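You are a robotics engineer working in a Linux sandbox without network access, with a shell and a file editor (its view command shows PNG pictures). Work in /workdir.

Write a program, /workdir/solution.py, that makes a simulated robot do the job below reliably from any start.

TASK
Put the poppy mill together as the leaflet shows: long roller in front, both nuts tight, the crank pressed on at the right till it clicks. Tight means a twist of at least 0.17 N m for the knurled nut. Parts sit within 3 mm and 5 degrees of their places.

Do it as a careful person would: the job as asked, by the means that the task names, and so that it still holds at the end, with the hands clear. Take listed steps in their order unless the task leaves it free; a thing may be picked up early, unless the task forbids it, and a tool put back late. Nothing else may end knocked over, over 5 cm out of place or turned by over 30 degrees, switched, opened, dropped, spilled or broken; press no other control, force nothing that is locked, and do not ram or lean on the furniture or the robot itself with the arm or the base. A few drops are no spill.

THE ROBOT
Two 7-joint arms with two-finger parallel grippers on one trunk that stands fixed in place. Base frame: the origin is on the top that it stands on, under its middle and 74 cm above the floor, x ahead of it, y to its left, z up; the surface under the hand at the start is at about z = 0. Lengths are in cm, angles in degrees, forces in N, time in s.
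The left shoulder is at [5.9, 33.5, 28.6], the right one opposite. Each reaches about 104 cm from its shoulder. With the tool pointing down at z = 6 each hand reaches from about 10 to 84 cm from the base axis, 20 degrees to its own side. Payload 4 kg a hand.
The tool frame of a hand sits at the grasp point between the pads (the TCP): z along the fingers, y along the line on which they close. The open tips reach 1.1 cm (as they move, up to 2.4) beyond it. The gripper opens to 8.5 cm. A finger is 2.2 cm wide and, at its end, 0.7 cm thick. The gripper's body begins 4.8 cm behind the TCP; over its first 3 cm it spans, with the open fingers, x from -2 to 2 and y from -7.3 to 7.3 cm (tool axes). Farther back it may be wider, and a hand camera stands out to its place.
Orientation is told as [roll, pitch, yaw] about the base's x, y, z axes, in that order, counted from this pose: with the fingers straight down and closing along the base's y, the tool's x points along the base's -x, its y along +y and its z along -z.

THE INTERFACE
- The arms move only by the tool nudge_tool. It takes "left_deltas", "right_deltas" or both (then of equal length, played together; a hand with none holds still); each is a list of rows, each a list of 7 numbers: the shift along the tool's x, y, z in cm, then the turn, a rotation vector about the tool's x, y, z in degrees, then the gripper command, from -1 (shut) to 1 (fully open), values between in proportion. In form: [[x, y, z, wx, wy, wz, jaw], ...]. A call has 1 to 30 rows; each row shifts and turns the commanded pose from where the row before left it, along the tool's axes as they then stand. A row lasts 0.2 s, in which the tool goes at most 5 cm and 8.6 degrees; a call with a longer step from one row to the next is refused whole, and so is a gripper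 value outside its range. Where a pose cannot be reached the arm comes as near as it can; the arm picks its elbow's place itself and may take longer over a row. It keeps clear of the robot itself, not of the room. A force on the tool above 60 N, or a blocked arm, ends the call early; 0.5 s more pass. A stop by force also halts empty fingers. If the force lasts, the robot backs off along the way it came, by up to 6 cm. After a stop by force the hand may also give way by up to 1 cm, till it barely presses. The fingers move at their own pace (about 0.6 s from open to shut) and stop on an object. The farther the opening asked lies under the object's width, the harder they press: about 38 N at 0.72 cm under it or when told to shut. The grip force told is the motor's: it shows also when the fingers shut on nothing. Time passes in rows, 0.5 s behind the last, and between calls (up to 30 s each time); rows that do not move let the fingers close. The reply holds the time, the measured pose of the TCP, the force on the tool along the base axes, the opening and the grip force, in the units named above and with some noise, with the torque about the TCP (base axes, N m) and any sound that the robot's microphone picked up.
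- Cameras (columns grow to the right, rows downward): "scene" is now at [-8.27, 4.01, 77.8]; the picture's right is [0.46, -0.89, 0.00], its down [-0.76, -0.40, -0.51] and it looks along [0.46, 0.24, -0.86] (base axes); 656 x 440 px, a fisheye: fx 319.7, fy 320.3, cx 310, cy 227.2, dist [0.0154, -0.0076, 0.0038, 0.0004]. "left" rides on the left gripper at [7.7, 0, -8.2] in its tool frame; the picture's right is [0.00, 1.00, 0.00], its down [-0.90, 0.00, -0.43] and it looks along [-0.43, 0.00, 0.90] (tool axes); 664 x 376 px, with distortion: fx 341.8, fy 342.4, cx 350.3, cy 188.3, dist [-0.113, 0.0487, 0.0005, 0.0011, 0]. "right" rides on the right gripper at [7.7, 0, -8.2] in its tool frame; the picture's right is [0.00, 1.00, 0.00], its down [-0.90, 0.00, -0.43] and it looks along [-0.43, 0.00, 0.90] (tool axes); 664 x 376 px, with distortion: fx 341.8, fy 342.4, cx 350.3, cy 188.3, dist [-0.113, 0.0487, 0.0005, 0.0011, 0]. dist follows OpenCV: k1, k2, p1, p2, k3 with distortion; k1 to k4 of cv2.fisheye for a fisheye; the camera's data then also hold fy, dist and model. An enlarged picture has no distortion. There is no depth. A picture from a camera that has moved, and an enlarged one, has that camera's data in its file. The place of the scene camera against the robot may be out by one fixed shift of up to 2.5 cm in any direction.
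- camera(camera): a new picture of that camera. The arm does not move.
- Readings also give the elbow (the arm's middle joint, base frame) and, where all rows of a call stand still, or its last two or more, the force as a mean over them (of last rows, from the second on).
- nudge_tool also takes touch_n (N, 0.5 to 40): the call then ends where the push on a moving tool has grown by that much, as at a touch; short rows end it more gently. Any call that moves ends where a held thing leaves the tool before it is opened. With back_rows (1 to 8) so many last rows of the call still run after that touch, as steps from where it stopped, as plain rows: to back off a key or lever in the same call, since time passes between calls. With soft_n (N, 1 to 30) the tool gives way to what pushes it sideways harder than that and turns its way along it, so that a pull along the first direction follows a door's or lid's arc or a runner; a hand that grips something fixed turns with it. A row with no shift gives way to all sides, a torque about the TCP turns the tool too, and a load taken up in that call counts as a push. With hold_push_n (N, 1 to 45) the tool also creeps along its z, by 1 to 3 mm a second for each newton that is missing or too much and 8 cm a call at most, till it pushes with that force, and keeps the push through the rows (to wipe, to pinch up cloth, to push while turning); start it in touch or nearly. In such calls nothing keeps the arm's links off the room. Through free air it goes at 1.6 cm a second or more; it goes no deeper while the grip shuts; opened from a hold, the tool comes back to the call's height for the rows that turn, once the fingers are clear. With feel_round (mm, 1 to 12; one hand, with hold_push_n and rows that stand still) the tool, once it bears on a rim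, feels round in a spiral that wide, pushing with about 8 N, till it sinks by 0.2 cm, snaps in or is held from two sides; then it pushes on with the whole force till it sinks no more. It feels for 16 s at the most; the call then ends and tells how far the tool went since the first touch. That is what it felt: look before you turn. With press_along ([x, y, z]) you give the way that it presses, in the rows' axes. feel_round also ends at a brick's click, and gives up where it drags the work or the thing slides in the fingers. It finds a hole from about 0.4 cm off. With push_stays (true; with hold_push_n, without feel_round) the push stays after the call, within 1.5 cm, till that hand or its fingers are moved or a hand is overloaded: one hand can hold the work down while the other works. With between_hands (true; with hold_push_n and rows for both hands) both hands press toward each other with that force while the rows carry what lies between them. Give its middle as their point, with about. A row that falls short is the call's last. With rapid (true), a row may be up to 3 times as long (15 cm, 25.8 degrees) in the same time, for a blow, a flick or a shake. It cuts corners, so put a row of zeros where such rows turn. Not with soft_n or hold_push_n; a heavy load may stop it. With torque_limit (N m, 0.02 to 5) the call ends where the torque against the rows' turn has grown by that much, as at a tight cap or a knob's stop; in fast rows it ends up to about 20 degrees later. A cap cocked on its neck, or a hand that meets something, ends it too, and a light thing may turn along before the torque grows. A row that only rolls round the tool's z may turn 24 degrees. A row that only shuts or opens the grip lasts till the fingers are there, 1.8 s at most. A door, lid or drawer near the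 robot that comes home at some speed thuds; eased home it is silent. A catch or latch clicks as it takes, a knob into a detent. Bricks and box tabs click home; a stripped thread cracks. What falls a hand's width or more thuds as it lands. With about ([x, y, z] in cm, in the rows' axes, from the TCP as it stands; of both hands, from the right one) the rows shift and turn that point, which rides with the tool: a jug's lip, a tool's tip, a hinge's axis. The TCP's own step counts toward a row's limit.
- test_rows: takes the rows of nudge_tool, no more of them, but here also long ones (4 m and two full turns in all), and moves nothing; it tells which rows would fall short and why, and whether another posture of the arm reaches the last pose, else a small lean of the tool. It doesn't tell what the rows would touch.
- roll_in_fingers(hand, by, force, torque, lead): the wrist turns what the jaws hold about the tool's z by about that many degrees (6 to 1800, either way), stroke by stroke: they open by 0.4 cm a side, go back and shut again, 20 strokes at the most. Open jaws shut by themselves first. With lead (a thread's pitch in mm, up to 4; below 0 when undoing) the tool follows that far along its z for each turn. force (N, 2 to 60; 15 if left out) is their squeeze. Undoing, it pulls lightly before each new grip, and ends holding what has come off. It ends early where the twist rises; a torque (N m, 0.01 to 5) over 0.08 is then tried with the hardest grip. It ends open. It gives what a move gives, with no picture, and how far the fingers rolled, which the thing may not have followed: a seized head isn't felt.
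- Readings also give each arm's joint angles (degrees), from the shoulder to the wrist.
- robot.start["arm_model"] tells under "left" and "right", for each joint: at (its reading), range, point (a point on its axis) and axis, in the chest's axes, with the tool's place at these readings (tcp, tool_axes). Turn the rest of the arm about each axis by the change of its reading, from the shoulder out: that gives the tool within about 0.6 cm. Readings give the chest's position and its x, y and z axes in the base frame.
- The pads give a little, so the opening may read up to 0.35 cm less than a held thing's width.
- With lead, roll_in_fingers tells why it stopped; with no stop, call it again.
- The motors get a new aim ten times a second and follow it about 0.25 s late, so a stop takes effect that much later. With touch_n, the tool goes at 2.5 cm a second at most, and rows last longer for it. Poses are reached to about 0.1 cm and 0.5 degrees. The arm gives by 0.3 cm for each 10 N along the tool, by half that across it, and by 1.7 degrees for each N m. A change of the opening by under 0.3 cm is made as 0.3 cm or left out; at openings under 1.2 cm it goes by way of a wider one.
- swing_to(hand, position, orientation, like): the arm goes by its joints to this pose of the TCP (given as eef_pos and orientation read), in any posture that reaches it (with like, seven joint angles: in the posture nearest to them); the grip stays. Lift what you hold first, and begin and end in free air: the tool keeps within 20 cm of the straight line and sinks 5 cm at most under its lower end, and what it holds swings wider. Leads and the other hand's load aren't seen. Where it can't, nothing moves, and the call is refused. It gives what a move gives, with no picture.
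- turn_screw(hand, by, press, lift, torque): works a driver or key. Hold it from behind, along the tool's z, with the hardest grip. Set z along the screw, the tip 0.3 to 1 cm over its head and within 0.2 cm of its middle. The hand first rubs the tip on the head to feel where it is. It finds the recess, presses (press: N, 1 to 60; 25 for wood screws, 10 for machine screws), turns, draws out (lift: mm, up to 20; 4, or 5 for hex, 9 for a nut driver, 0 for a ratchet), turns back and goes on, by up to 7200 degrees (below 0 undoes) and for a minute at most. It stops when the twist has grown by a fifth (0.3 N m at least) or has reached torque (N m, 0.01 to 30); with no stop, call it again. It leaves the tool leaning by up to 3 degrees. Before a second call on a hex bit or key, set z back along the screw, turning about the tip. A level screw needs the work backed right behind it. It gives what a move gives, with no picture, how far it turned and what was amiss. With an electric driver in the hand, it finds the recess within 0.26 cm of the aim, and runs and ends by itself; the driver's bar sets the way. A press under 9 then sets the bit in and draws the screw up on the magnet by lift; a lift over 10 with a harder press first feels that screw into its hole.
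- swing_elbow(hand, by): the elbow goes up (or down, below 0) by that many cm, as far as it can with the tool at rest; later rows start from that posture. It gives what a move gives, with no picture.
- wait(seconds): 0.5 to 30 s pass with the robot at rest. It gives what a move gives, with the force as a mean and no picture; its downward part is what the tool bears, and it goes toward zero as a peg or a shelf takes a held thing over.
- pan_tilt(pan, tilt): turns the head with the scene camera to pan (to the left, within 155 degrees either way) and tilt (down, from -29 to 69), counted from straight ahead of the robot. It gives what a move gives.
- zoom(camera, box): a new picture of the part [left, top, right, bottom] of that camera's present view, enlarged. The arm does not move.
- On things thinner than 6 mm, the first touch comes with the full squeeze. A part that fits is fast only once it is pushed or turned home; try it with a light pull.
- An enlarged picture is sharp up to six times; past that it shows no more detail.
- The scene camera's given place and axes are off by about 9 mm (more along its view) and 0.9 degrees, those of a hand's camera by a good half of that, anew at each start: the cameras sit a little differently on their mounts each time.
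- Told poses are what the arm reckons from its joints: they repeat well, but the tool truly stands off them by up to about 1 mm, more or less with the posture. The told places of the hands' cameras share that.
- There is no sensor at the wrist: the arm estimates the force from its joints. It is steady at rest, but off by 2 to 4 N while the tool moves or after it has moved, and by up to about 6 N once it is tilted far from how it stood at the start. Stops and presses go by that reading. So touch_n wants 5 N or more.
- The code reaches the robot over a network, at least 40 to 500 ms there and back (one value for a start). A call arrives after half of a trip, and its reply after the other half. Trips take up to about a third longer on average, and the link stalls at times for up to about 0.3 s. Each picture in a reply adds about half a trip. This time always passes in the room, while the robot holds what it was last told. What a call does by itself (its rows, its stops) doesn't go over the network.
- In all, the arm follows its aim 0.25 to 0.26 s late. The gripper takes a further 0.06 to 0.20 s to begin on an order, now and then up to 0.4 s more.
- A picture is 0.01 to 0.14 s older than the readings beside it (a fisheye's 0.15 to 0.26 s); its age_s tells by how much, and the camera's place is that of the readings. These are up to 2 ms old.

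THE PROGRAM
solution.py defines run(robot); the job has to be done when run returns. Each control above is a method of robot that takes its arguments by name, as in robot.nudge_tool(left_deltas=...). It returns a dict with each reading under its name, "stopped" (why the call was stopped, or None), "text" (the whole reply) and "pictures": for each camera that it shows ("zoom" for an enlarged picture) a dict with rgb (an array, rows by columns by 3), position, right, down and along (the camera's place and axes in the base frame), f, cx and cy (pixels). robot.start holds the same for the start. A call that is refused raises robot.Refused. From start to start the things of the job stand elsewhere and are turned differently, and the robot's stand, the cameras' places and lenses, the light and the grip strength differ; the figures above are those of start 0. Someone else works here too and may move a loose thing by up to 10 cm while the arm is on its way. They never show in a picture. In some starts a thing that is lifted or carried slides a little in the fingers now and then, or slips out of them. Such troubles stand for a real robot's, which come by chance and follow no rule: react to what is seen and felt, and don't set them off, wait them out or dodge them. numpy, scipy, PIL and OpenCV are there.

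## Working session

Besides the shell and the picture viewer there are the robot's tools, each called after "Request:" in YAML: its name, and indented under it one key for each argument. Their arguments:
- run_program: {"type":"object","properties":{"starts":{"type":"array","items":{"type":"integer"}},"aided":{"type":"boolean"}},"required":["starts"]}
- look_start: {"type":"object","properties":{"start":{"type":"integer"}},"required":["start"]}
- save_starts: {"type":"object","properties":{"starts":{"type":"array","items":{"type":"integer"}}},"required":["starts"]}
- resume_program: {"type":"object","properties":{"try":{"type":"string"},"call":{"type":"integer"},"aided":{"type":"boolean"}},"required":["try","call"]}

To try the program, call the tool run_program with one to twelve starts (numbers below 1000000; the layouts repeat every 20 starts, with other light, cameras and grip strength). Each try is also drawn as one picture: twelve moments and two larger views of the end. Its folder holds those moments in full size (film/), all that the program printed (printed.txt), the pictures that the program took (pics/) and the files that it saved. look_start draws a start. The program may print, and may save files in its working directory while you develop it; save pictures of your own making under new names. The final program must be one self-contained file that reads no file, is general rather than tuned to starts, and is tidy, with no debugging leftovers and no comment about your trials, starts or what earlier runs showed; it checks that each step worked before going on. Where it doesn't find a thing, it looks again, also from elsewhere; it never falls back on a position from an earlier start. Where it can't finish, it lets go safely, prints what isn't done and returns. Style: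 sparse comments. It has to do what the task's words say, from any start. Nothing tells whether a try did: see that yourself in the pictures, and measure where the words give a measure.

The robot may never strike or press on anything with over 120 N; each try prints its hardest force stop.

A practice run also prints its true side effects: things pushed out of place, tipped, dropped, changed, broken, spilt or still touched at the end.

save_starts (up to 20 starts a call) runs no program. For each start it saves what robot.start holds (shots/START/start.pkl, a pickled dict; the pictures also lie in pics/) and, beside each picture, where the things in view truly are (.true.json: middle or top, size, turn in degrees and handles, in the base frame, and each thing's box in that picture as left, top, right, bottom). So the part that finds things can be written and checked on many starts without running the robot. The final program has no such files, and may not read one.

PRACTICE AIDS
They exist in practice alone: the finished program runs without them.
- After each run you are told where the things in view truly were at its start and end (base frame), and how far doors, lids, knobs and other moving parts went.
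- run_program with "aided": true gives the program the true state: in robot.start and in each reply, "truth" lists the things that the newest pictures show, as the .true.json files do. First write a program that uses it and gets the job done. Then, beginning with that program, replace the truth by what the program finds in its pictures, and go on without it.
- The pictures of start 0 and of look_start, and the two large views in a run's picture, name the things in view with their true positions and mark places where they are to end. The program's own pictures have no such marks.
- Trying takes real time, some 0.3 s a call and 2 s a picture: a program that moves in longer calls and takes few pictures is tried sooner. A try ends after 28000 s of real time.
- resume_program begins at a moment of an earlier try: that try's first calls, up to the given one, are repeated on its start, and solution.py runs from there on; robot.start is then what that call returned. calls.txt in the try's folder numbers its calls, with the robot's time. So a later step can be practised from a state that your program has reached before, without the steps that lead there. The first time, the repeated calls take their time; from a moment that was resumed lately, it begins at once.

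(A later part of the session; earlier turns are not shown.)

```bash
cd /workdir; wc -l src/*.py; cat src/a_geom.py src/b_parts.py
```

```text
  178 src/a_geom.py
  207 src/b_parts.py
  298 src/c_vision.py
  294 src/d_arm.py
  381 src/e_bench.py
  332 src/f_handle.py
  226 src/g_job.py
   13 src/h_run.py
 1929 total
"""Puts the poppy mill together. Lengths are in cm, angles in degrees, poses are 4 x 4 matrices."""
import collections
import contextlib
import functools
import itertools
import re

import cv2
import numpy as np
from scipy.spatial import ConvexHull, cKDTree
from scipy.spatial.transform import Rotation


# ---------------------------------------------------------------- poses

def pose(shift=(0, 0, 0), turn=(0, 0, 0)):
    T = np.eye(4)
    T[:3, :3] = cv2.Rodrigues(np.radians(np.asarray(turn, float)))[0]
    T[:3, 3] = shift
    return T


def at(x=0.0, y=0.0, z=0.0):
    return pose((x, y, z))


def rot_x(angle):
    return pose(turn=(angle, 0, 0))


def rot_y(angle):
    return pose(turn=(0, angle, 0))


def rot_z(angle):
    return pose(turn=(0, 0, angle))


def inv(T):
    out = np.eye(4)
    out[:3, :3] = T[:3, :3].T
    out[:3, 3] = -T[:3, :3].T @ T[:3, 3]
    return out


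def apply(T, points):
    return np.asarray(points, float) @ T[:3, :3].T + T[:3, 3]


def shifted(T, by):
    out = T.copy()
    out[:3, 3] += by
    return out


def turn_of(T):
    return Rotation.from_matrix(T[:3, :3]).as_rotvec(degrees=True)


def apart(A, B):
    return np.linalg.norm(A[:3, 3] - B[:3, 3]), np.linalg.norm(turn_of(inv(A) @ B))


def unit(v):
    return v / np.maximum(np.linalg.norm(v, axis=-1, keepdims=True), 1e-9)


# ---------------------------------------------------------------- meshes

def rect(x0, x1, y0, y1, z):
    return [(x0, y0, z), (x1, y0, z), (x1, y1, z), (x0, y1, z)]


def loft(rings, colour, place=np.eye(4)):
    return apply(place, np.array(rings, float)), colour


def box(xs, ys, zs, colour):
    return loft([rect(*sorted(xs), *sorted(ys), z) for z in sorted(zs)], colour)


def trunk(profile, colour):
    return loft([rect(-x, x, -y, y, z) for x, y, z in profile], colour)


def lathe(profile, colour, place=np.eye(4), n=24):
    a = np.arange(n) * 2 * np.pi / n
    grow = 2 / (1 + np.cos(np.pi / n))
    return loft([np.c_[grow * r * np.cos(a), grow * r * np.sin(a), np.full(n, z)] for r, z in profile], colour, place)


def prism(outline, ys, colour):
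    """An outline in x and z, counterclockwise, drawn out along y."""
    return loft([[(x, y, z) for x, z in outline] for y in sorted(ys, reverse=True)], colour)


class Shape:
    def __init__(self, solids):
        verts, faces, colours, base = [], [], [], 0
        for rings, colour in solids:
            k, n = rings.shape[:2]
            ids = base + np.arange(k * n).reshape(k, n)
            new = [ids[0, ::-1], ids[-1]]
            new += [np.array([ids[i, j], ids[i, (j + 1) % n], ids[i + 1, (j + 1) % n], ids[i + 1, j]])
                    for i in range(k - 1) for j in range(n)]
            verts.append(rings.reshape(-1, 3))
            faces += new
            colours += [colour] * len(new)
            base += k * n
        self.verts = V = np.vstack(verts)
        self.colours = np.array(colours)
        self.tris = np.array([(f[0], f[i], f[i + 1]) for f in faces for i in range(1, len(f) - 1)])
        self.owner = np.repeat(np.arange(len(faces)), [len(f) - 2 for f in faces])
        span = np.cross(V[self.tris[:, 1]] - V[self.tris[:, 0]], V[self.tris[:, 2]] - V[self.tris[:, 0]])
        total = np.zeros((len(faces), 3))
        np.add.at(total, self.owner, span)
        self.normals = unit(total)
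        self.offsets = np.sum(self.normals * V[[f[0] for f in faces]], 1)
        self.areas = np.sum(span * self.normals[self.owner], 1) / 2
        sides = {(f[i - 1], f[i]): k for k, f in enumerate(faces) for i in range(len(f))}
        self.edges = np.array([(a, b, k, sides[b, a]) for (a, b), k in sides.items() if a < b])
        self.sharp = np.sum(self.normals[self.edges[:, 2]] * self.normals[self.edges[:, 3]], 1) < 0.8
        self.middle = (V.min(0) + V.max(0)) / 2
        self.radius = np.linalg.norm(V - self.middle, axis=1).max()
        self.skins = {}

    def outline(self, eye, step):
        """Evenly spread spots on the edges that face the eye: vertex, vertex, share."""
        front = self.normals @ eye > self.offsets
        a, b, left, right = self.edges.T
        seen = (front[left] != front[right]) | (self.sharp & front[left])
        a, b = a[seen], b[seen]
        length = np.linalg.norm(self.verts[b] - self.verts[a], axis=1)
        ends = np.cumsum(length)
        spots = np.arange(step / 2, ends[-1], step)
        k = np.searchsorted(ends, spots)
        return a[k], b[k], 1 - (ends[k] - spots) / length[k]

    def hides(self, eye, points, slack=0.06):
        out = np.zeros(len(points), bool)
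        rays = points - eye
        reach = np.linalg.norm(rays, axis=1)
        near = np.linalg.norm(np.cross(rays, self.middle - eye), axis=1) < self.radius * reach
        front = (self.normals @ eye > self.offsets)[self.owner]
        if not near.any() or not front.any():
            return out
        rays = (rays[near] * (1 - slack / reach[near])[:, None]).astype(np.float32)
        a, b, c = (self.verts[self.tris[front, i]] - eye for i in range(3))
        sign = np.sign(self.areas[front])
        face = self.owner[front]
        hit = rays @ self.normals[face].T.astype(np.float32) < self.offsets[face] - self.normals[face] @ eye
        for p, q in ((a, b), (b, c), (c, a)):
            hit &= rays @ (np.cross(p, q) * sign[:, None]).T.astype(np.float32) < 0
        out[near] = hit @ sign > 0.5
        return out

    def skin(self, step):
        """Points spread over the surface, and the face of each."""
        if step not in self.skins:
            ends = np.cumsum(np.abs(self.areas))
            k = np.searchsorted(ends, np.arange(step ** 2 / 2, ends[-1], step ** 2))
            k = k[self.areas[k] > 0]
            w = np.arange(len(k))[:, None] * [0.7548777, 0.5698403] % 1
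            w = np.where(w.sum(1, keepdims=True) > 1, 1 - w, w)
            a, b, c = (self.verts[self.tris[k, i]] for i in range(3))
            self.skins[step] = a + (b - a) * w[:, :1] + (c - a) * w[:, 1:], self.owner[k]
        return self.skins[step]

    def corners(self):
        return self.verts[ConvexHull(self.verts).vertices]

    def cloud(self):
        step = max(0.5, self.radius / 20)
        ends = self.verts[self.edges[self.sharp, :2]]
        rims = [np.linspace(a, b, int(np.linalg.norm(b - a) / (0.6 * step)) + 1, endpoint=False) for a, b in ends]
        return np.vstack([self.skin(step)[0], self.verts] + rims)


# ---------------------------------------------------------------- the mill and its parts
# The body's frame lies on the table under its middle: x to its back, y to its left.

FLOOR, WALL_TOP, SLOT_X, AXLE_Z, STUD_Y, STUD_TOP, LEDGE_Z = 1.2, 12.17, 1.86, 9.57, 5.7, 14.05, 11.55
KEEPER_LEG, KEEPER_TOP, HOPPER_TOP, COVER_LIP, AXLE_END, CRANK_SEAT = 2.04, 3.2, 8.45, 0.79, 9.0, 7.35
KEEPER_Z, NUT_Z, SCUTTLE_X, PITCH, TIGHT = 10.2, 13.4, -0.38, 0.1, 0.27
ALONG_Y = rot_x(-90)
Z = np.array([0.0, 0.0, 1.0])


def slotted_wall(half, foot, top, slot_x, slot_z, ys):
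    outline = [(-half, foot), (half, foot), (half, top)]
    for x in (slot_x, -slot_x):
        outline += [(x + 0.65, top), (x + 0.45, top - 0.2), (x + 0.45, slot_z),
                    (x - 0.45, slot_z), (x - 0.45, top - 0.2), (x - 0.65, top)]
    return prism(outline + [(-half, top)], ys, "wood")


def body_solids():
    solids = [box((-6.8, 6.8), (-7, 7), (0, FLOOR), "wood"), box((5.6, 6.8), (-4, 4), (FLOOR, 6.5), "wood")]
    for y in (1, -1):
        solids += [slotted_wall(6.8, FLOOR, WALL_TOP, SLOT_X, AXLE_Z - 0.4, (4 * y, 7 * y)),
                   lathe([(0.3, WALL_TOP), (0.3, STUD_TOP - 0.1), (0.2, STUD_TOP)], "steel", at(y=STUD_Y * y), 12),
                   box((-1.15, 1.15), (7 * y, 9.16 * y), (0, 0.27), "steel")]
        for x in (1, -1):
            solids += [box((4.46 * x, 6.8 * x), (2.84 * y, 4 * y), (10.38, LEDGE_Z), "steel"),
                       box((6.16 * x, 6.8 * x), (2.84 * y, 4 * y), (LEDGE_Z, 12.42), "steel")]
    return solids


def roller_solids(end):
    return [lathe([(1.65, -3.9), (1.8, -3.75), (1.8, 3.75), (1.65, 3.9)], "stone", ALONG_Y, 36),
            lathe([(0.4, 3.9), (0.4, 6.1), (0.3, 6.2)], "steel", ALONG_Y, 12),
            lathe([(0.3, -end), (0.4, 0.1 - end), (0.4, -3.9)], "steel", ALONG_Y, 12)]


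def keeper_solids():
    legs = [prism([(x - 0.27, 0), (x + 0.27, 0), (x + 0.39, 0.16), (x + 0.39, KEEPER_LEG), (x - 0.39, KEEPER_LEG),
                   (x - 0.39, 0.16)], (-1.19, 1.19), "black") for x in (SLOT_X, -SLOT_X)]
    return legs + [box((-3.38, 3.38), (-1.19, 1.19), (KEEPER_LEG, KEEPER_TOP), "black"),
                   lathe([(0.35, KEEPER_LEG - 0.001), (0.35, KEEPER_TOP + 0.001)], "black", n=16)]


def tip_reach(opening):
    return np.sqrt(5.715 ** 2 - (opening / 2 - 0.59) ** 2) - 3.19


def pinches(spot, across, width, depths, cost=0.0):
    """Grips that close along one line, from all round it: tool pose in the part's frame, width, cost."""
    across = np.array(across, float)
    first = np.cross(across, [1, 0, 0] if abs(across[2]) > 0.9 else [0, 0, 1])
    out = []
    for sign, angle, (rank, depth) in itertools.product((1, -1), range(0, 360, 15), enumerate(depths)):
        z = apply(pose(turn=across * angle), unit(first))
        G = np.eye(4)
        G[:3, :3] = np.c_[np.cross(sign * across, z), sign * across, z]
        G[:3, 3] = spot + z * (depth - tip_reach(width))
        out.append((G, width, cost + 0.6 * rank))
    return out


def round_pinches(spot, width, depths, step, cost=0.0):
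    return [grip for a in np.radians(np.arange(0, 180, step))
            for grip in pinches(spot, (np.cos(a), np.sin(a), 0), width, depths, cost)]


Grips = collections.namedtuple("Grips", "poses widths costs family")


class Kind:
    """turns: how many turns about z look alike. lies: the ways it can lie on the table, the usual ones first.
    tipped: slants at which it may be let go, to drop into its usual lie."""

    def __init__(self, solids, colour, turns=1, lies=(np.eye(4),), usual=1, tipped=(), grips=(), perch=None):
        self.shape, self.colour, self.turns, self.usual, self.pinches = Shape(solids), colour, turns, usual, grips
        self.lies, self.tipped = [self.set_down(T) for T in lies], [self.set_down(T) for T in tipped]
        self.alike = [rot_z(360 * k / turns) for k in range(turns)]
        self.on_table = self.lies[:usual] + self.tipped + self.lies[usual:]
        if perch:
            self.lies = [at(z=perch)] + self.lies
            self.alike = [rot_y(angle) @ T for angle in range(0, 360, 15) for T in self.alike]

    def set_down(self, T):
        return shifted(T, -apply(T, self.shape.middle) * [1, 1, 0] - Z * apply(T, self.shape.verts)[:, 2].min())

    def is_tipped(self, T):
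        return any(np.allclose(T[2], slant[2]) for slant in self.tipped)

    def grips(self):
        """The pinches that leave room for the hand: poses, widths, costs, and a number shared by those that are alike."""
        roomy = [(G, width, cost) for G, width, cost in self.pinches
                 if box_gap(apply(inv(G), self.shape.cloud), hand_boxes(min(width + 0.5, 8.5))) > 0.05]
        poses, widths, costs = (np.array(column) for column in zip(*roomy))
        marks = np.sin((np.array(self.alike)[:, None] @ poses).reshape(-1, len(poses), 16) @ np.sqrt(np.arange(2, 18))).sum(0)
        return Grips(poses, widths, costs, np.unique(marks.round(6), return_inverse=True)[1])

    def slants(self):
        """Tilts about its middle, some 30 degrees apart, for a part that has fallen on something."""
        heights = np.linspace(1, -1, 150)
        turns, ups = 2.39996 * np.arange(150), []
        for up in np.c_[np.sqrt(1 - heights ** 2)[:, None] * np.c_[np.cos(turns), np.sin(turns)], heights]:
            if all(other @ S[:3, :3] @ up < 0.87 for other in ups for S in self.alike):
                ups.append(up)
        return [pose(turn=Rotation.align_vectors(Z, up)[0].as_rotvec(degrees=True)) @ at(*-self.shape.middle) for up in ups]


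UP, OVER, SIDE, END = np.eye(4), rot_x(180), rot_x(90), rot_y(90)
ROLLER_GRIPS = [(ALONG_Y @ G, width, cost) for G, width, cost in round_pinches((0, 0, 0), 3.6, (0.9, 0.6), 15)]
KINDS = {
    "body": Kind(body_solids(), "wood"),
    "leaflet": Kind([prism([(-9.65, 0), (-9.3, 0), (4.2, 26.35), (3.85, 26.5)], (-21, 21), "paper"),
                     box((-9.2, 9.65), (-21, 21), (0, 0.3), "paper")], "paper"),
    "rest": Kind([box((-6.2, 6.2), (-5.6, 5.6), (0, 0.45), "wood")]
                 + [slotted_wall(6.2, 0.45, 3.15, 3.6, 2.38, (4.2 * y, 5.6 * y)) for y in (1, -1)], "wood", 2),
    "scuttle": Kind(
        [trunk([(5.94, 3.78, 0), (5.94, 3.78, 4.9), (5.52, 3.41, 4.9), (5.52, 3.41, 0.42)], "walnut"),
         lathe([(0.56, 0), (0.56, 0.76), (0.95, 1.14), (0.95, 2.08), (0.77, 2.21)], "brass",
               at(-5.94, 0, 2.77) @ rot_y(-90), 16)],
        "walnut", 1, (UP, SIDE, rot_x(-90), OVER, END),
        grips=pinches((-5.77, 0, 4.4), (1, 0, 0), 0.45, (0.45,)) + pinches((0, 0, 3.2), (0, 1, 0), 7.7, (0.9,), 0.5)
        + pinches((5.77, 0, 3.7), (1, 0, 0), 0.45, (0.8,), 1)
        + [g for y in (1, -1) for g in pinches((-0.5, 3.62 * y, 3.7), (0, 1, 0), 0.45, (0.8,), 1)
           + pinches((0, 3.5 * y, 2.45), (0, 0, 1), 4.9, (1.2,), 1)]),
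    "long roller": Kind(roller_solids(AXLE_END), "stone", 1, grips=ROLLER_GRIPS, perch=2.78),
    "short roller": Kind(roller_solids(6.2), "stone", 2, grips=ROLLER_GRIPS, perch=2.78),
    "keeper": Kind(keeper_solids(), "black", 2, (UP, rot_y(60.5), SIDE, END, OVER),
                   grips=pinches((0, 0, 2.7), (0, 1, 0), 2.4, (0.5, 0.3))
                   + pinches((0, 0, 2.7), (1, 0, 0), 6.8, (0.5, 0.3), 1.5) + pinches((0, 0, 0.8), (1, 0, 0), 4.5, (0.5,), 1.5)
                   + [g for x in (1, -1) for z in (1.1, 2.4) for g in pinches((SLOT_X * x, 0, z), (0, 1, 0), 2.4, (0.6,), 1.5)]),
    "nut": Kind([lathe([(0.33, 0.6), (0.33, 0), (0.8, 0), (0.8, 0.505), (1.255, 0.505), (1.255, 1.6), (0.33, 1.6), (0.33, 0.61)],
                       "brass")],
                "brass", 24, (UP, SIDE, OVER),
                grips=round_pinches((0, 0, 1), 2.45, (0.7, 0.45), 15)
                + [g for z in (0.6, 1.25) for g in round_pinches((0, 0, z), 2.45, (0.45,), 15, 1)]),
    "crank": Kind(
        [lathe([(0.42, 1.5), (0.42, 0), (1.08, 0), (1.08, 2.05), (0.93, 2.19)], "red"),
         box((0.89, 7.56), (-0.76, 0.76), (0.02, 0.54), "red"),
         lathe([(0.58, 0.54), (0.99, 1.51), (0.99, 5.53), (0.68, 5.79)], "wood", at(6.69))],
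        "red", 1, (rot_x(89), rot_x(-89), UP), 3,
        grips=pinches((0, 0, 1.8), (1, 0, 0), 2.2, (0.85, 0.6)) + pinches((0, 0, 1.3), (1, 0, 0), 2.2, (0.6,))
        + pinches((0, 0, 1.3), (0, 1, 0), 2.2, (0.9, 0.6)) + pinches((0, 0, 1.8), (0, 1, 0), 2.2, (0.85,), 0.3)
        + pinches((3.5, 0, 0.28), (0, 0, 1), 0.52, (0.6, 0.3), 1)),
    "hopper": Kind(
        [trunk([(5.94, 3.88, 0), (5.94, 3.88, 0.38)], "steel"),
         trunk([(1.56, 3.88, 0.38), (5.59, 3.88, 7.28), (5.59, 3.88, HOPPER_TOP), (5.29, 3.58, HOPPER_TOP),
                (5.29, 3.58, 7.25), (1.27, 3.56, 0.4)], "steel")],
        "steel", 2, (UP, rot_y(87.6), SIDE, OVER),
        grips=pinches((0, 0, 7.2), (0, 1, 0), 7.8, (1.1,))
        + [g for y in (1, -1) for g in pinches((0, 3.73 * y, 7.2), (0, 1, 0), 0.3, (0.9,), 1)]
        + [g for x, z in ((0, 1.8), (3, 6.5), (-3, 6.5)) for g in pinches((x, 0, z), (0, 1, 0), 7.8, (1.1,), 1)]
        + [g for x in (1, -1) for y in (1, -1) for g in pinches((4.6 * x, 2.5 * y, 0.19), (0, 0, 1), 0.38, (0.8,), 1.5)]),
    "cover": Kind(
        [trunk([(5.15, 3.45, 0), (5.15, 3.45, COVER_LIP)], "wood"), trunk([(5.8, 4.1, COVER_LIP), (5.8, 4.1, 1.23)], "wood"),
         lathe([(0.81, 1.23), (1.09, 1.94), (1.09, 3.15), (0.8, 3.47)], "wood")],
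        "wood", 2, (UP, rot_x(146), rot_y(156)), tipped=(rot_x(35), rot_y(28)),
        grips=round_pinches((0, 0, 2.55), 2.2, (1.0, 0.7), 15) + pinches((0, 0, 0.3), (0, 1, 0), 6.9, (0.35,), 2)
        + [g for x, y in ((0, 2.8), (0, -2.8), (4.4, 0), (-4.4, 0)) for g in pinches((x, y, 0.61), (0, 0, 1), 1.23, (0.7,), 2)]),
}
AXLE_STUB = Shape([lathe([(0.3, -AXLE_END), (0.4, 0.1 - AXLE_END), (0.4, -6.6)], "steel", ALONG_Y, 12)])
PARTS = {name: KINDS[name.rstrip(" 12")] for name in (
    "body", "leaflet", "scuttle", "crank", "long roller", "short roller", "rest", "cover", "hopper", "nut 1", "nut 2",
    "keeper 1", "keeper 2")}


# ---------------------------------------------------------------- the robot's shape

UPPER_ARM, FOREARM, WRIST = 42.08, 31.43, 30.95
POST = [lathe([(4.7, 0), (4.7, 4.6)], "black"), box((-3.5, 3.5), (-3.5, 3.5), (4.6, 9), "black"),
        box((-9, 7.6), (-2.9, 2.9), (9, 10.9), "black"),
        loft([rect(-2.8, 1.2, -2, 2, 10.9), rect(-12, -8, -2, 2, 45)], "black")]
UPPER_ARM_SHAPE = Shape([lathe([(7, 0), (6.5, UPPER_ARM + 5)], "paper", n=12)])
FOREARM_SHAPE = Shape([lathe([(6, 0), (5, FOREARM + 4)], "paper", n=12)])


def column(x, y):
    return [lathe([(5.2, 0), (5.2, 20), (6.5, 24), (6.5, 35)], "paper", at(x, y)),
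            box((x - 7.5, x), (y - 3.8, y + 3.8), (0, 14), "paper")]


def pad_shapes(opening):
    """The pads, and a sleeve over the part of them that the knuckles may hide."""
    tip, y = tip_reach(opening), opening / 2
    outline = [(-1.1, tip - 3.74), (1.1, tip - 3.74), (1.1, tip - 0.44), (0.97, tip - 0.13), (0.66, tip),
               (-0.66, tip), (-0.97, tip - 0.13), (-1.1, tip - 0.44)]
    pads = [prism(outline, (s * (y + a), s * (y + b)), "black") for s in (1, -1) for a, b in ((0, 0.153), (0.153, 0.667))]
    sleeves = [box((-1.3, 1.05), (s * (y - 0.1), s * (y + 0.8)), (tip - 4, tip - 2.5), "black") for s in (1, -1)]
    return Shape(pads), Shape(sleeves)


def hand_boxes(opening):
    """Rows of x, y and z limits in the tool's frame, for the half with y above 0; the finger comes first."""
    tip, y = tip_reach(opening), opening / 2
    return np.array([
        (-0.8, 0.8, y, y + 0.7, tip - 0.3, tip), (-1.1, 1.1, y, y + 0.7, tip - 3.75, tip - 0.25),
        (-0.75, 0.75, y + 0.7, y + 1.35, tip - 3.4, tip - 0.6), (-1.4, 1.4, y + 0.2, y + 1.5, tip - 5.2, tip - 3.3),
        (-1.4, 1.4, y + 1.5, y + 3.2, tip - 5.4, tip - 3.8), (-2, 2, 0.3, max(y + 3.2, 5.3), -6, tip - 5.2),
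        (-2, 2, 0, 7.3, -8.5, -4.8), (-3.8, 3.8, 0, 3.8, -22, -8.5), (-6.1, -3.7, 0, 1.9, -11.6, -7.4),
        (3.7, 9.8, 0, 1.5, -12.5, -7.6), (3.7, 8.2, 0, 4.7, -16.6, -13.4), (-4.5, 4.5, 0, 4.5, -34, -22)])


@functools.lru_cache(64)
def hand_shape(opening, boxes=None):
    return Shape([box(b[0:2], s * b[2:4], b[4:6], "black") for b in hand_boxes(opening)[:boxes] for s in (1, -1)])
```

```bash
cd /workdir; cat src/f_handle.py
```

```text
# ---------------------------------------------------------------- taking and placing

BACK = 8.0
Way = collections.namedtuple("Way", "cost poses")
Plan = collections.namedtuple("Plan", "name cost arm grip width opening poses way")


def strain(arm, T):
    """How awkward tool poses are, and the hand's roll in them. Poses like those that failed count as more so."""
    _, wrist, roll, play = arm.posture(T)
    cost = tilt_of(T) / 20 + 8 / np.maximum(play, 1) + np.linalg.norm(wrist - arm.shoulder, axis=-1) / 60
    cost += np.maximum(-arm.posture(at(z=10) @ T)[3], 0) / 10
    doubt = sum(np.exp(-np.sum((T - F) ** 2 * [1.4, 1.4, 1.4, 0.01], (-2, -1))) for F in arm.failed)
    return np.where((play > 1) & (tilt_of(T) < 92) & (doubt < 2.5), cost + 2 * doubt, np.inf), roll


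def clears_table(tools, widths):
    clear = np.zeros(tools.shape[:-2], bool)
    for width in set(widths):
        rows = tools[..., widths == width, 2, :]
        clear[..., widths == width] = np.min(rows[..., :3] @ hand_shape(round(width, 1)).corners.T, -1) + rows[..., 3] > 0.1
    return clear


def grasp_strain(arm, T, grips):
    """How awkward each grip is on a part with this pose, and the hand's roll in it."""
    tools, (cost, roll) = T @ grips.poses, np.full((2, len(grips.poses)), np.inf)
    k = (tilt_of(tools) < 70) & clears_table(tools, grips.widths)
    cost[k], roll[k] = strain(arm, tools[k])
    cost[k] = np.maximum(cost[k], strain(arm, tools[k] @ at(z=-BACK))[0]) + grips.costs[k]
    return cost, roll


def squeeze_cost(gap):
    return np.inf if gap < 0.1 else 4 * max(0, 0.7 - gap)


def through(poses):
    return poses[:1] + [T for A, B in zip(poses, poses[1:]) for T in line(A, B)]


def lowered(place, height, short_by=(0,)):
    return [Way(2.5 * gap, [shifted(place, height * Z), shifted(place, gap * Z)]) for gap in short_by]


class Planner(Bench):
    def pick_cost(self, arm, T, width, room, own):
        """What it costs to close in on a grip, and how wide to open for it."""
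        lifted = shifted(T, 3 * Z)
        if min(room.arm_gap(arm, T), room.arm_gap(arm, T @ at(z=-BACK))) < 1 or room.hand_gap(lifted, width) < 0.1:
            return np.inf, 0
        best = (np.inf, 0)
        for extra in (2.2, 1.5, 0.9):
            opening = min(width + extra, 8.5)
            cost = (2.2 - extra) / 2
            for back in (0, 1.5, 3, 5, BACK):
                if cost < best[0]:
                    P = T @ at(z=-back)
                    near = 2 * box_gap(apply(inv(P), own), hand_boxes(opening))
                    cost = max(cost, squeeze_cost(min(room.hand_gap(P, opening), near + 0.05)))
            best = min(best, (cost, opening))
        return best

    def place_cost(self, arm, tools, width, room):
        if min(room.arm_gap(arm, T) for T in tools) < 1 or arm.posture(at(z=10) @ tools[0])[3] < -10:
            return np.inf
        leaving = [(tools[-1] @ at(z=-back), min(width + 0.6, 8.5)) for back in (0, 1.5, 3, 5)]
        gap = FAR
        for T, opening in leaving + [(T, width) for T in through(tools)]:
            if gap >= 0.1:
                gap = min(gap, room.hand_gap(T, opening))
        return squeeze_cost(gap) / 2

    def choose(self, name, ways, upright=False, ignore=(), here=None):
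        """The best arm, grip and way for a part. A way is a list of the part's poses that ends at its place."""
        kind, room = PARTS[name], self.room(None, name, *ignore)
        clutter = Room(self.things(name, "body", *self.fitted, *ignore), self.walls)
        ways = [way for way in ways if min(clutter.gap(apply(T, kind.shape.cloud[::2])) for T in through(way.poses)) > 0.4]
        if not ways:
            return None
        holder = next((arm for arm in self.arms if arm.held == name), None)
        grips, widths = (inv(holder.hold)[None], np.array([holder.opening])) if holder else kind.grips[:2]
        here = holder.T @ holder.hold if holder else self.places[name] if here is None else here
        options = []
        for arm in [holder] if holder else self.arms:
            start, roll = (np.zeros(1), arm.posture(arm.T[None])[2]) if holder else grasp_strain(arm, here, kind.grips)
            usable = np.flatnonzero(np.isfinite(start))
            for w, way in enumerate(ways):
                first, last = ((way.poses[k] @ kind.alike)[:, None] @ grips[usable] for k in (0, -1))
                s, u = np.nonzero((tilt_of(last) < (4 if upright else 92)) & clears_table(last, widths[usable]))
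                (finish, end_roll), g = strain(arm, last[s, u]), usable[u]
                total = np.maximum(finish, strain(arm, first[s, u])[0]) + np.abs(end_roll - roll[g]) / 200 + start[g] + way.cost
                options += [(total[k], self.arms.index(arm), w, s[k], g[k]) for k in np.argsort(total)[:1000] if total[k] < np.inf]
        own, picks, puts, best, least = apply(here, kind.shape.cloud), {}, {}, None, np.inf
        for cost, a, w, s, g in sorted(options):
            if cost >= least - 0.2 or len(puts) > 1500:
                break
            arm, grip, width = self.arms[a], grips[g], widths[g]
            if (a, g) not in picks:
                picks[a, g] = (0, width) if holder else self.pick_cost(arm, here @ grip, width, room, own)
            if cost + picks[a, g][0] >= least:
                continue
            poses = [T @ kind.alike[s] for T in ways[w].poses]
            key = (a, w, (np.round(poses[-1] @ grip, 2) + 0.0).tobytes())
            if key not in puts:
                puts[key] = self.place_cost(arm, [T @ grip for T in poses], width, room)
            if cost + picks[a, g][0] + puts[key] < least:
                least = cost + picks[a, g][0] + puts[key]
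                best = Plan(name, least, arm, grip, width, picks[a, g][1], poses, ways[w])
        return best

    def free_spots(self, name, near, shun):
        """Bare places on the table, within easy reach and away from the work and from all that is tall."""
        points = np.vstack([apply(T, shape.cloud) for shape, T in self.things(name)])
        low, tall = points[points[:, 2] < 27], points[points[:, 2] > 9]
        taken = np.vstack([low, apply(self.places["body"], [(-15, 0, 0), (-20, 0, 0), (-7, -13, 0), (4, -13, 0)]), *shun])
        clear = np.minimum(cKDTree(taken[:, :2]).query(GRID[:, :2])[0], self.inside(GRID) - 2) - PARTS[name].shape.radius
        reach = np.min([np.abs(np.linalg.norm(GRID[:, :2] - arm.shoulder[:2], axis=1) - 43) for arm in self.arms], axis=0)
        cost = np.maximum(8 - clear, 0) + np.maximum(22 - cKDTree(tall[:, :2]).query(GRID[:, :2])[0], 0) / 3 + reach / 3
        cost += (np.linalg.norm(GRID - near, axis=1) + np.linalg.norm(GRID - self.places["body"][:3, 3], axis=1)) / 20
        cost += np.where(clear > 2, 3 * ~self.seen, np.inf)
        spots = []
        while len(spots) < 4 and np.isfinite(cost.min()):
            spots.append(GRID[np.argmin(cost)])
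            cost[np.linalg.norm(GRID - spots[-1], axis=1) < 12] = np.inf
        return spots

    def resting_ways(self, name, near, shun=()):
        """Ways to lay a part on the free spots, other than it has lain before: a list for each lie."""
        spots, groups = self.free_spots(name, near, shun), []
        for lie in PARTS[name].on_table:
            yaws = range(0, 360 // PARTS[name].turns, 30) if abs(lie[2, 2]) > 0.99 else range(0, 360, 30)
            rests = [(rank, at(*spot) @ rot_z(yaw) @ lie) for rank, spot in enumerate(spots) for yaw in yaws]
            groups.append([Way(0.4 * rank, [shifted(T, 3 * Z), T]) for rank, T in rests
                           if all(max(apart(T, P)) > 5 for P in self.lain[name])])
        return groups

    def plan_aside(self, name, near, shun=()):
        return next(filter(None, (self.choose(name, ways) for ways in self.resting_ways(name, near, shun))), None)

    def effort_left(self, name, groups, ways, upright):
        """For each way of laying a part down, what it then takes to bring it home, counting further changes of grip."""
        kind, rests, left = PARTS[name], sum(groups, []), []
        for k, group in enumerate(groups):
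            for way in group:
                onward = k < kind.usual and self.choose(name, ways, upright, here=way.poses[-1])
                left.append(onward.cost if onward else 6 if kind.is_tipped(way.poses[-1]) else np.inf)
        holds = np.full((len(rests), 2, kind.grips.family.max() + 1), np.inf)
        for (k, way), (a, arm) in itertools.product(enumerate(rests), enumerate(self.arms)):
            np.minimum.at(holds[k, a], kind.grips.family, grasp_strain(arm, way.poses[-1], kind.grips)[0] + way.cost)
        for _ in range(3):
            left = np.minimum(left, 4 + np.min(holds + np.min(holds.T + left, axis=2).T, axis=(1, 2)))
        return [Way(way.cost + 2.5 * effort, way.poses) for way, effort in zip(rests, left) if effort < np.inf]

    def plan_regrasp(self, name, ways, upright):
        """A plan that lays a part down where it can be taken in a better way."""
        groups = self.resting_ways(name, middle_of(name, self.places[name]))
        if not any(self.choose(name, group) for group in groups):
            return None
        rests = self.effort_left(name, groups, ways, upright)
        while plan := self.choose(name, rests):
            there, better = plan.way.poses[-1], [way for way in rests if way.cost < plan.way.cost - 9]
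            if PARTS[name].is_tipped(there) or self.choose(name, ways, upright, here=there) or self.choose(name, better, here=there):
                return plan
            rests = [way for way in rests if way is not plan.way]
        return None

    def plan_clearing(self, name, ways, upright):
        """A plan that puts aside the loose part that keeps this one from being taken or placed, if any does."""
        loose = [n for n in self.places if n not in FIXTURES + self.fitted + [name]]
        plan = self.choose(name, ways, upright, loose) if loose else None
        if plan is None:
            return None
        poses = through(plan.poses)
        tools = [T @ plan.grip for T in poses + [self.places[name]]]

        def gap(other):
            room = Room([(PARTS[other].shape, self.places[other])], [])
            return min([room.hand_gap(T, plan.opening) for T in tools] + [room.arm_gap(plan.arm, T) for T in tools]
                       + [room.gap(apply(T, PARTS[name].shape.cloud[::2])) for T in poses])

        shun = [apply(T, [(0, y, -z) for y in (-5, 5) for z in (0, 8, 16)]) for T in tools]
        blockers = [other for other in sorted(loose, key=gap) if gap(other) < 1]
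        return next(filter(None, (self.plan_aside(n, middle_of(n, self.places[n]), shun) for n in blockers)), None)


class Handler(Planner):
    def lifts(self, name):
        """The shifts that bring a part clear of where it lies."""
        body = self.places["body"]
        x, y, z = apply(inv(body), self.places[name][:3, 3])
        if name == "scuttle" and -14 < x < 1 and abs(y) < 2 and z < FLOOR + 1:
            return [0.6 * Z, 0.6 * Z - (x + 15) * body[:3, 0]]
        if name == "crank" and np.hypot(x + SLOT_X, z - AXLE_Z) < 1 and -AXLE_END < y < 0:
            return [-3 * body[:3, 1]]
        return [3 * Z]

    def take(self, plan, lift=True):
        """Picks a part up; tells whether it lay as the plan had it."""
        name, arm, expected = plan.name, plan.arm, self.places[plan.name]
        arm.asked = plan.opening
        if not self.reach(arm, expected @ plan.grip @ at(z=-BACK)):
            return False
        self.inspect(arm, name)
        distance, angle = apart(expected, self.places[name])
        if distance > 0.6 or angle > 8:
            return False
        T = self.places[name] @ plan.grip
        lifted = [shifted(T, by) for by in self.lifts(name) if lift]
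        if not arm.can_follow(through([arm.T, T] + lifted)):
            arm.failed.append(T)
            return False
        arm.way_out = [T @ at(z=-BACK)]
        arm.go(T @ at(z=-4.5))
        if arm.feel(T, 10) > 0.25:
            self.lose(name)
            raise Trouble(f"the fingers met something on their way to the {name}")
        arm.set_jaws(SHUT)
        if not max(-0.45, 0.05 - plan.width) < arm.opening - plan.width < 0.35:
            arm.set_jaws(plan.opening)
            self.lose(name)
            raise Trouble(f"the fingers didn't close on the {name}")
        arm.held, arm.hold, arm.way_out = name, inv(plan.grip), lifted[::-1]
        self.lose(name)
        self.handled.add(name)
        self.back_out(arm)
        return True

    def sight(self, arm, also=()):
        """Measures how the part sits in the hand, in a picture that takes in some other points too."""
        name, shape = arm.held, PARTS[arm.held].shape
        view = arm.picture(np.vstack([around(name, arm.T @ arm.hold, 1), *also]))
        hiders, best, pads = self.hiders(arm, name), (0.0, None), at(z=tip_reach(arm.opening) - 0.5)
        for slide, swing in itertools.product((0, 0.6), (0, 12, -12, 25, -25)):
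            hold = Guess(pads @ pose((0, 0, slide), (0, swing, 0)) @ inv(pads) @ arm.hold, (0.3, 0.06, 0.3, 1, 5, 1))
            adjust([(view, shape, hold, True, hiders)], [hold], FINE)
            score = match(view, shape, arm.T @ hold.T, hiders).score
            if score > best[0] + 0.03:
                best = (score, hold.T)
            if best[0] > 0.6:
                break
        if best[0] < 0.35:
            raise Trouble(f"the {name} doesn't sit in the fingers as it was taken")
        arm.hold = best[1]
        return view

    def locate(self, arm, view, anchor):
        """Where this hand's camera sees a thing whose place is already known well."""
        guess = Guess(self.places[anchor], KNOWN)
        adjust([(view, PARTS[anchor].shape, guess, False, self.hiders(arm, anchor))], [guess], FINE[1:])
        return guess.T

    def let_go(self, arm):
        room, width = self.room(arm), arm.opening
        roomy = (extra for extra in (2, 1.2)
                 if min(room.hand_gap(arm.T @ at(z=-back), min(width + extra, 8.5)) for back in (0, 2, 4)) > 0.25)
        self.places[arm.held], arm.held = arm.T @ arm.hold, None
        arm.set_jaws(min(width + next(roomy, 0.7), 8.5))
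        self.withdraw(arm)

    def withdraw(self, arm):
        room, T, arm.way_out = self.room(arm), arm.T, []
        for back in np.arange(1, 17):
            further = arm.T @ at(z=-back)
            if arm.posture(further)[3] < 0 or back > 3 and room.whole_gap(arm, further) < 0.1:
                break
            T = further
            if back >= 6 and room.whole_gap(arm, T) > 2.3:
                break
        arm.go(T, 1.2)

    def back_out(self, arm):
        while arm.way_out:
            arm.go(arm.way_out.pop(), 0.8)

    def check(self, arm, name, anchor, poses):
        """Measures a part that should have one of these poses; tells its pose against the anchor."""
        shape, hiders = PARTS[name].shape, self.hiders(arm, name)
        view = arm.picture(np.vstack([around(name, T, 3) for T in poses]))
        base, found = self.locate(arm, view, anchor), []
        for T in poses:
            guess = Guess(T, (0.3, 0.3, 0.3, 3, 3, 3))
            adjust([(view, shape, guess, False, hiders)], [guess], FINE)
            found.append((match(view, shape, guess.T, hiders).score, inv(base) @ guess.T))
        score, T = max(found, key=lambda f: f[0])
        if score < 0.35:
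            self.lose(name, poses[len(poses) // 2])
            raise Trouble(f"the {name} isn't to be seen where it was put")
        self.places[name] = self.places[anchor] @ T
        return T

    def lay_down(self, plan):
        name, arm = plan.name, plan.arm
        self.move(arm, plan.poses[0] @ inv(arm.hold))
        self.sight(arm)
        above, down = (T @ inv(arm.hold) for T in plan.poses)
        arm.go(above)
        arm.way_out = [above]
        arm.feel(shifted(down, -0.2 * Z), 6)
        self.let_go(arm)
        self.trusted.add(name)
        self.lain[name].append(plan.way.poses[-1])
        if PARTS[name].is_tipped(plan.way.poses[-1]):
            self.lose(name)
        else:
            self.inspect(arm, name)

    def make_way(self, name, ways, upright):
        """Moves what keeps a part from going its way, or lays the part itself down anew."""
        plan = (self.plan_clearing(name, ways, upright) or self.plan_regrasp(name, ways, upright)
                or self.plan_clearing(name, sum(self.resting_ways(name, middle_of(name, self.places[name])), []), False))
        if plan is None:
            self.lose(name)
            raise Trouble(f"neither hand can get hold of the {name}")
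        if self.take(plan):
            self.lay_down(plan)

    def free_hands(self):
        """Backs both hands out and puts down what they hold."""
        for arm in self.arms:
            if arm.slipped:
                self.lose(arm.held, arm.T @ arm.hold, *self.leads[arm.held])
                arm.held, arm.slipped = None, False
                self.withdraw(arm)
            self.back_out(arm)
            if arm.held:
                plan = self.plan_aside(arm.held, arm.T[:3, 3] * [1, 1, 0])
                if plan is None:
                    raise Trouble(f"there is nowhere to put the {arm.held} down")
                self.lay_down(plan)
```

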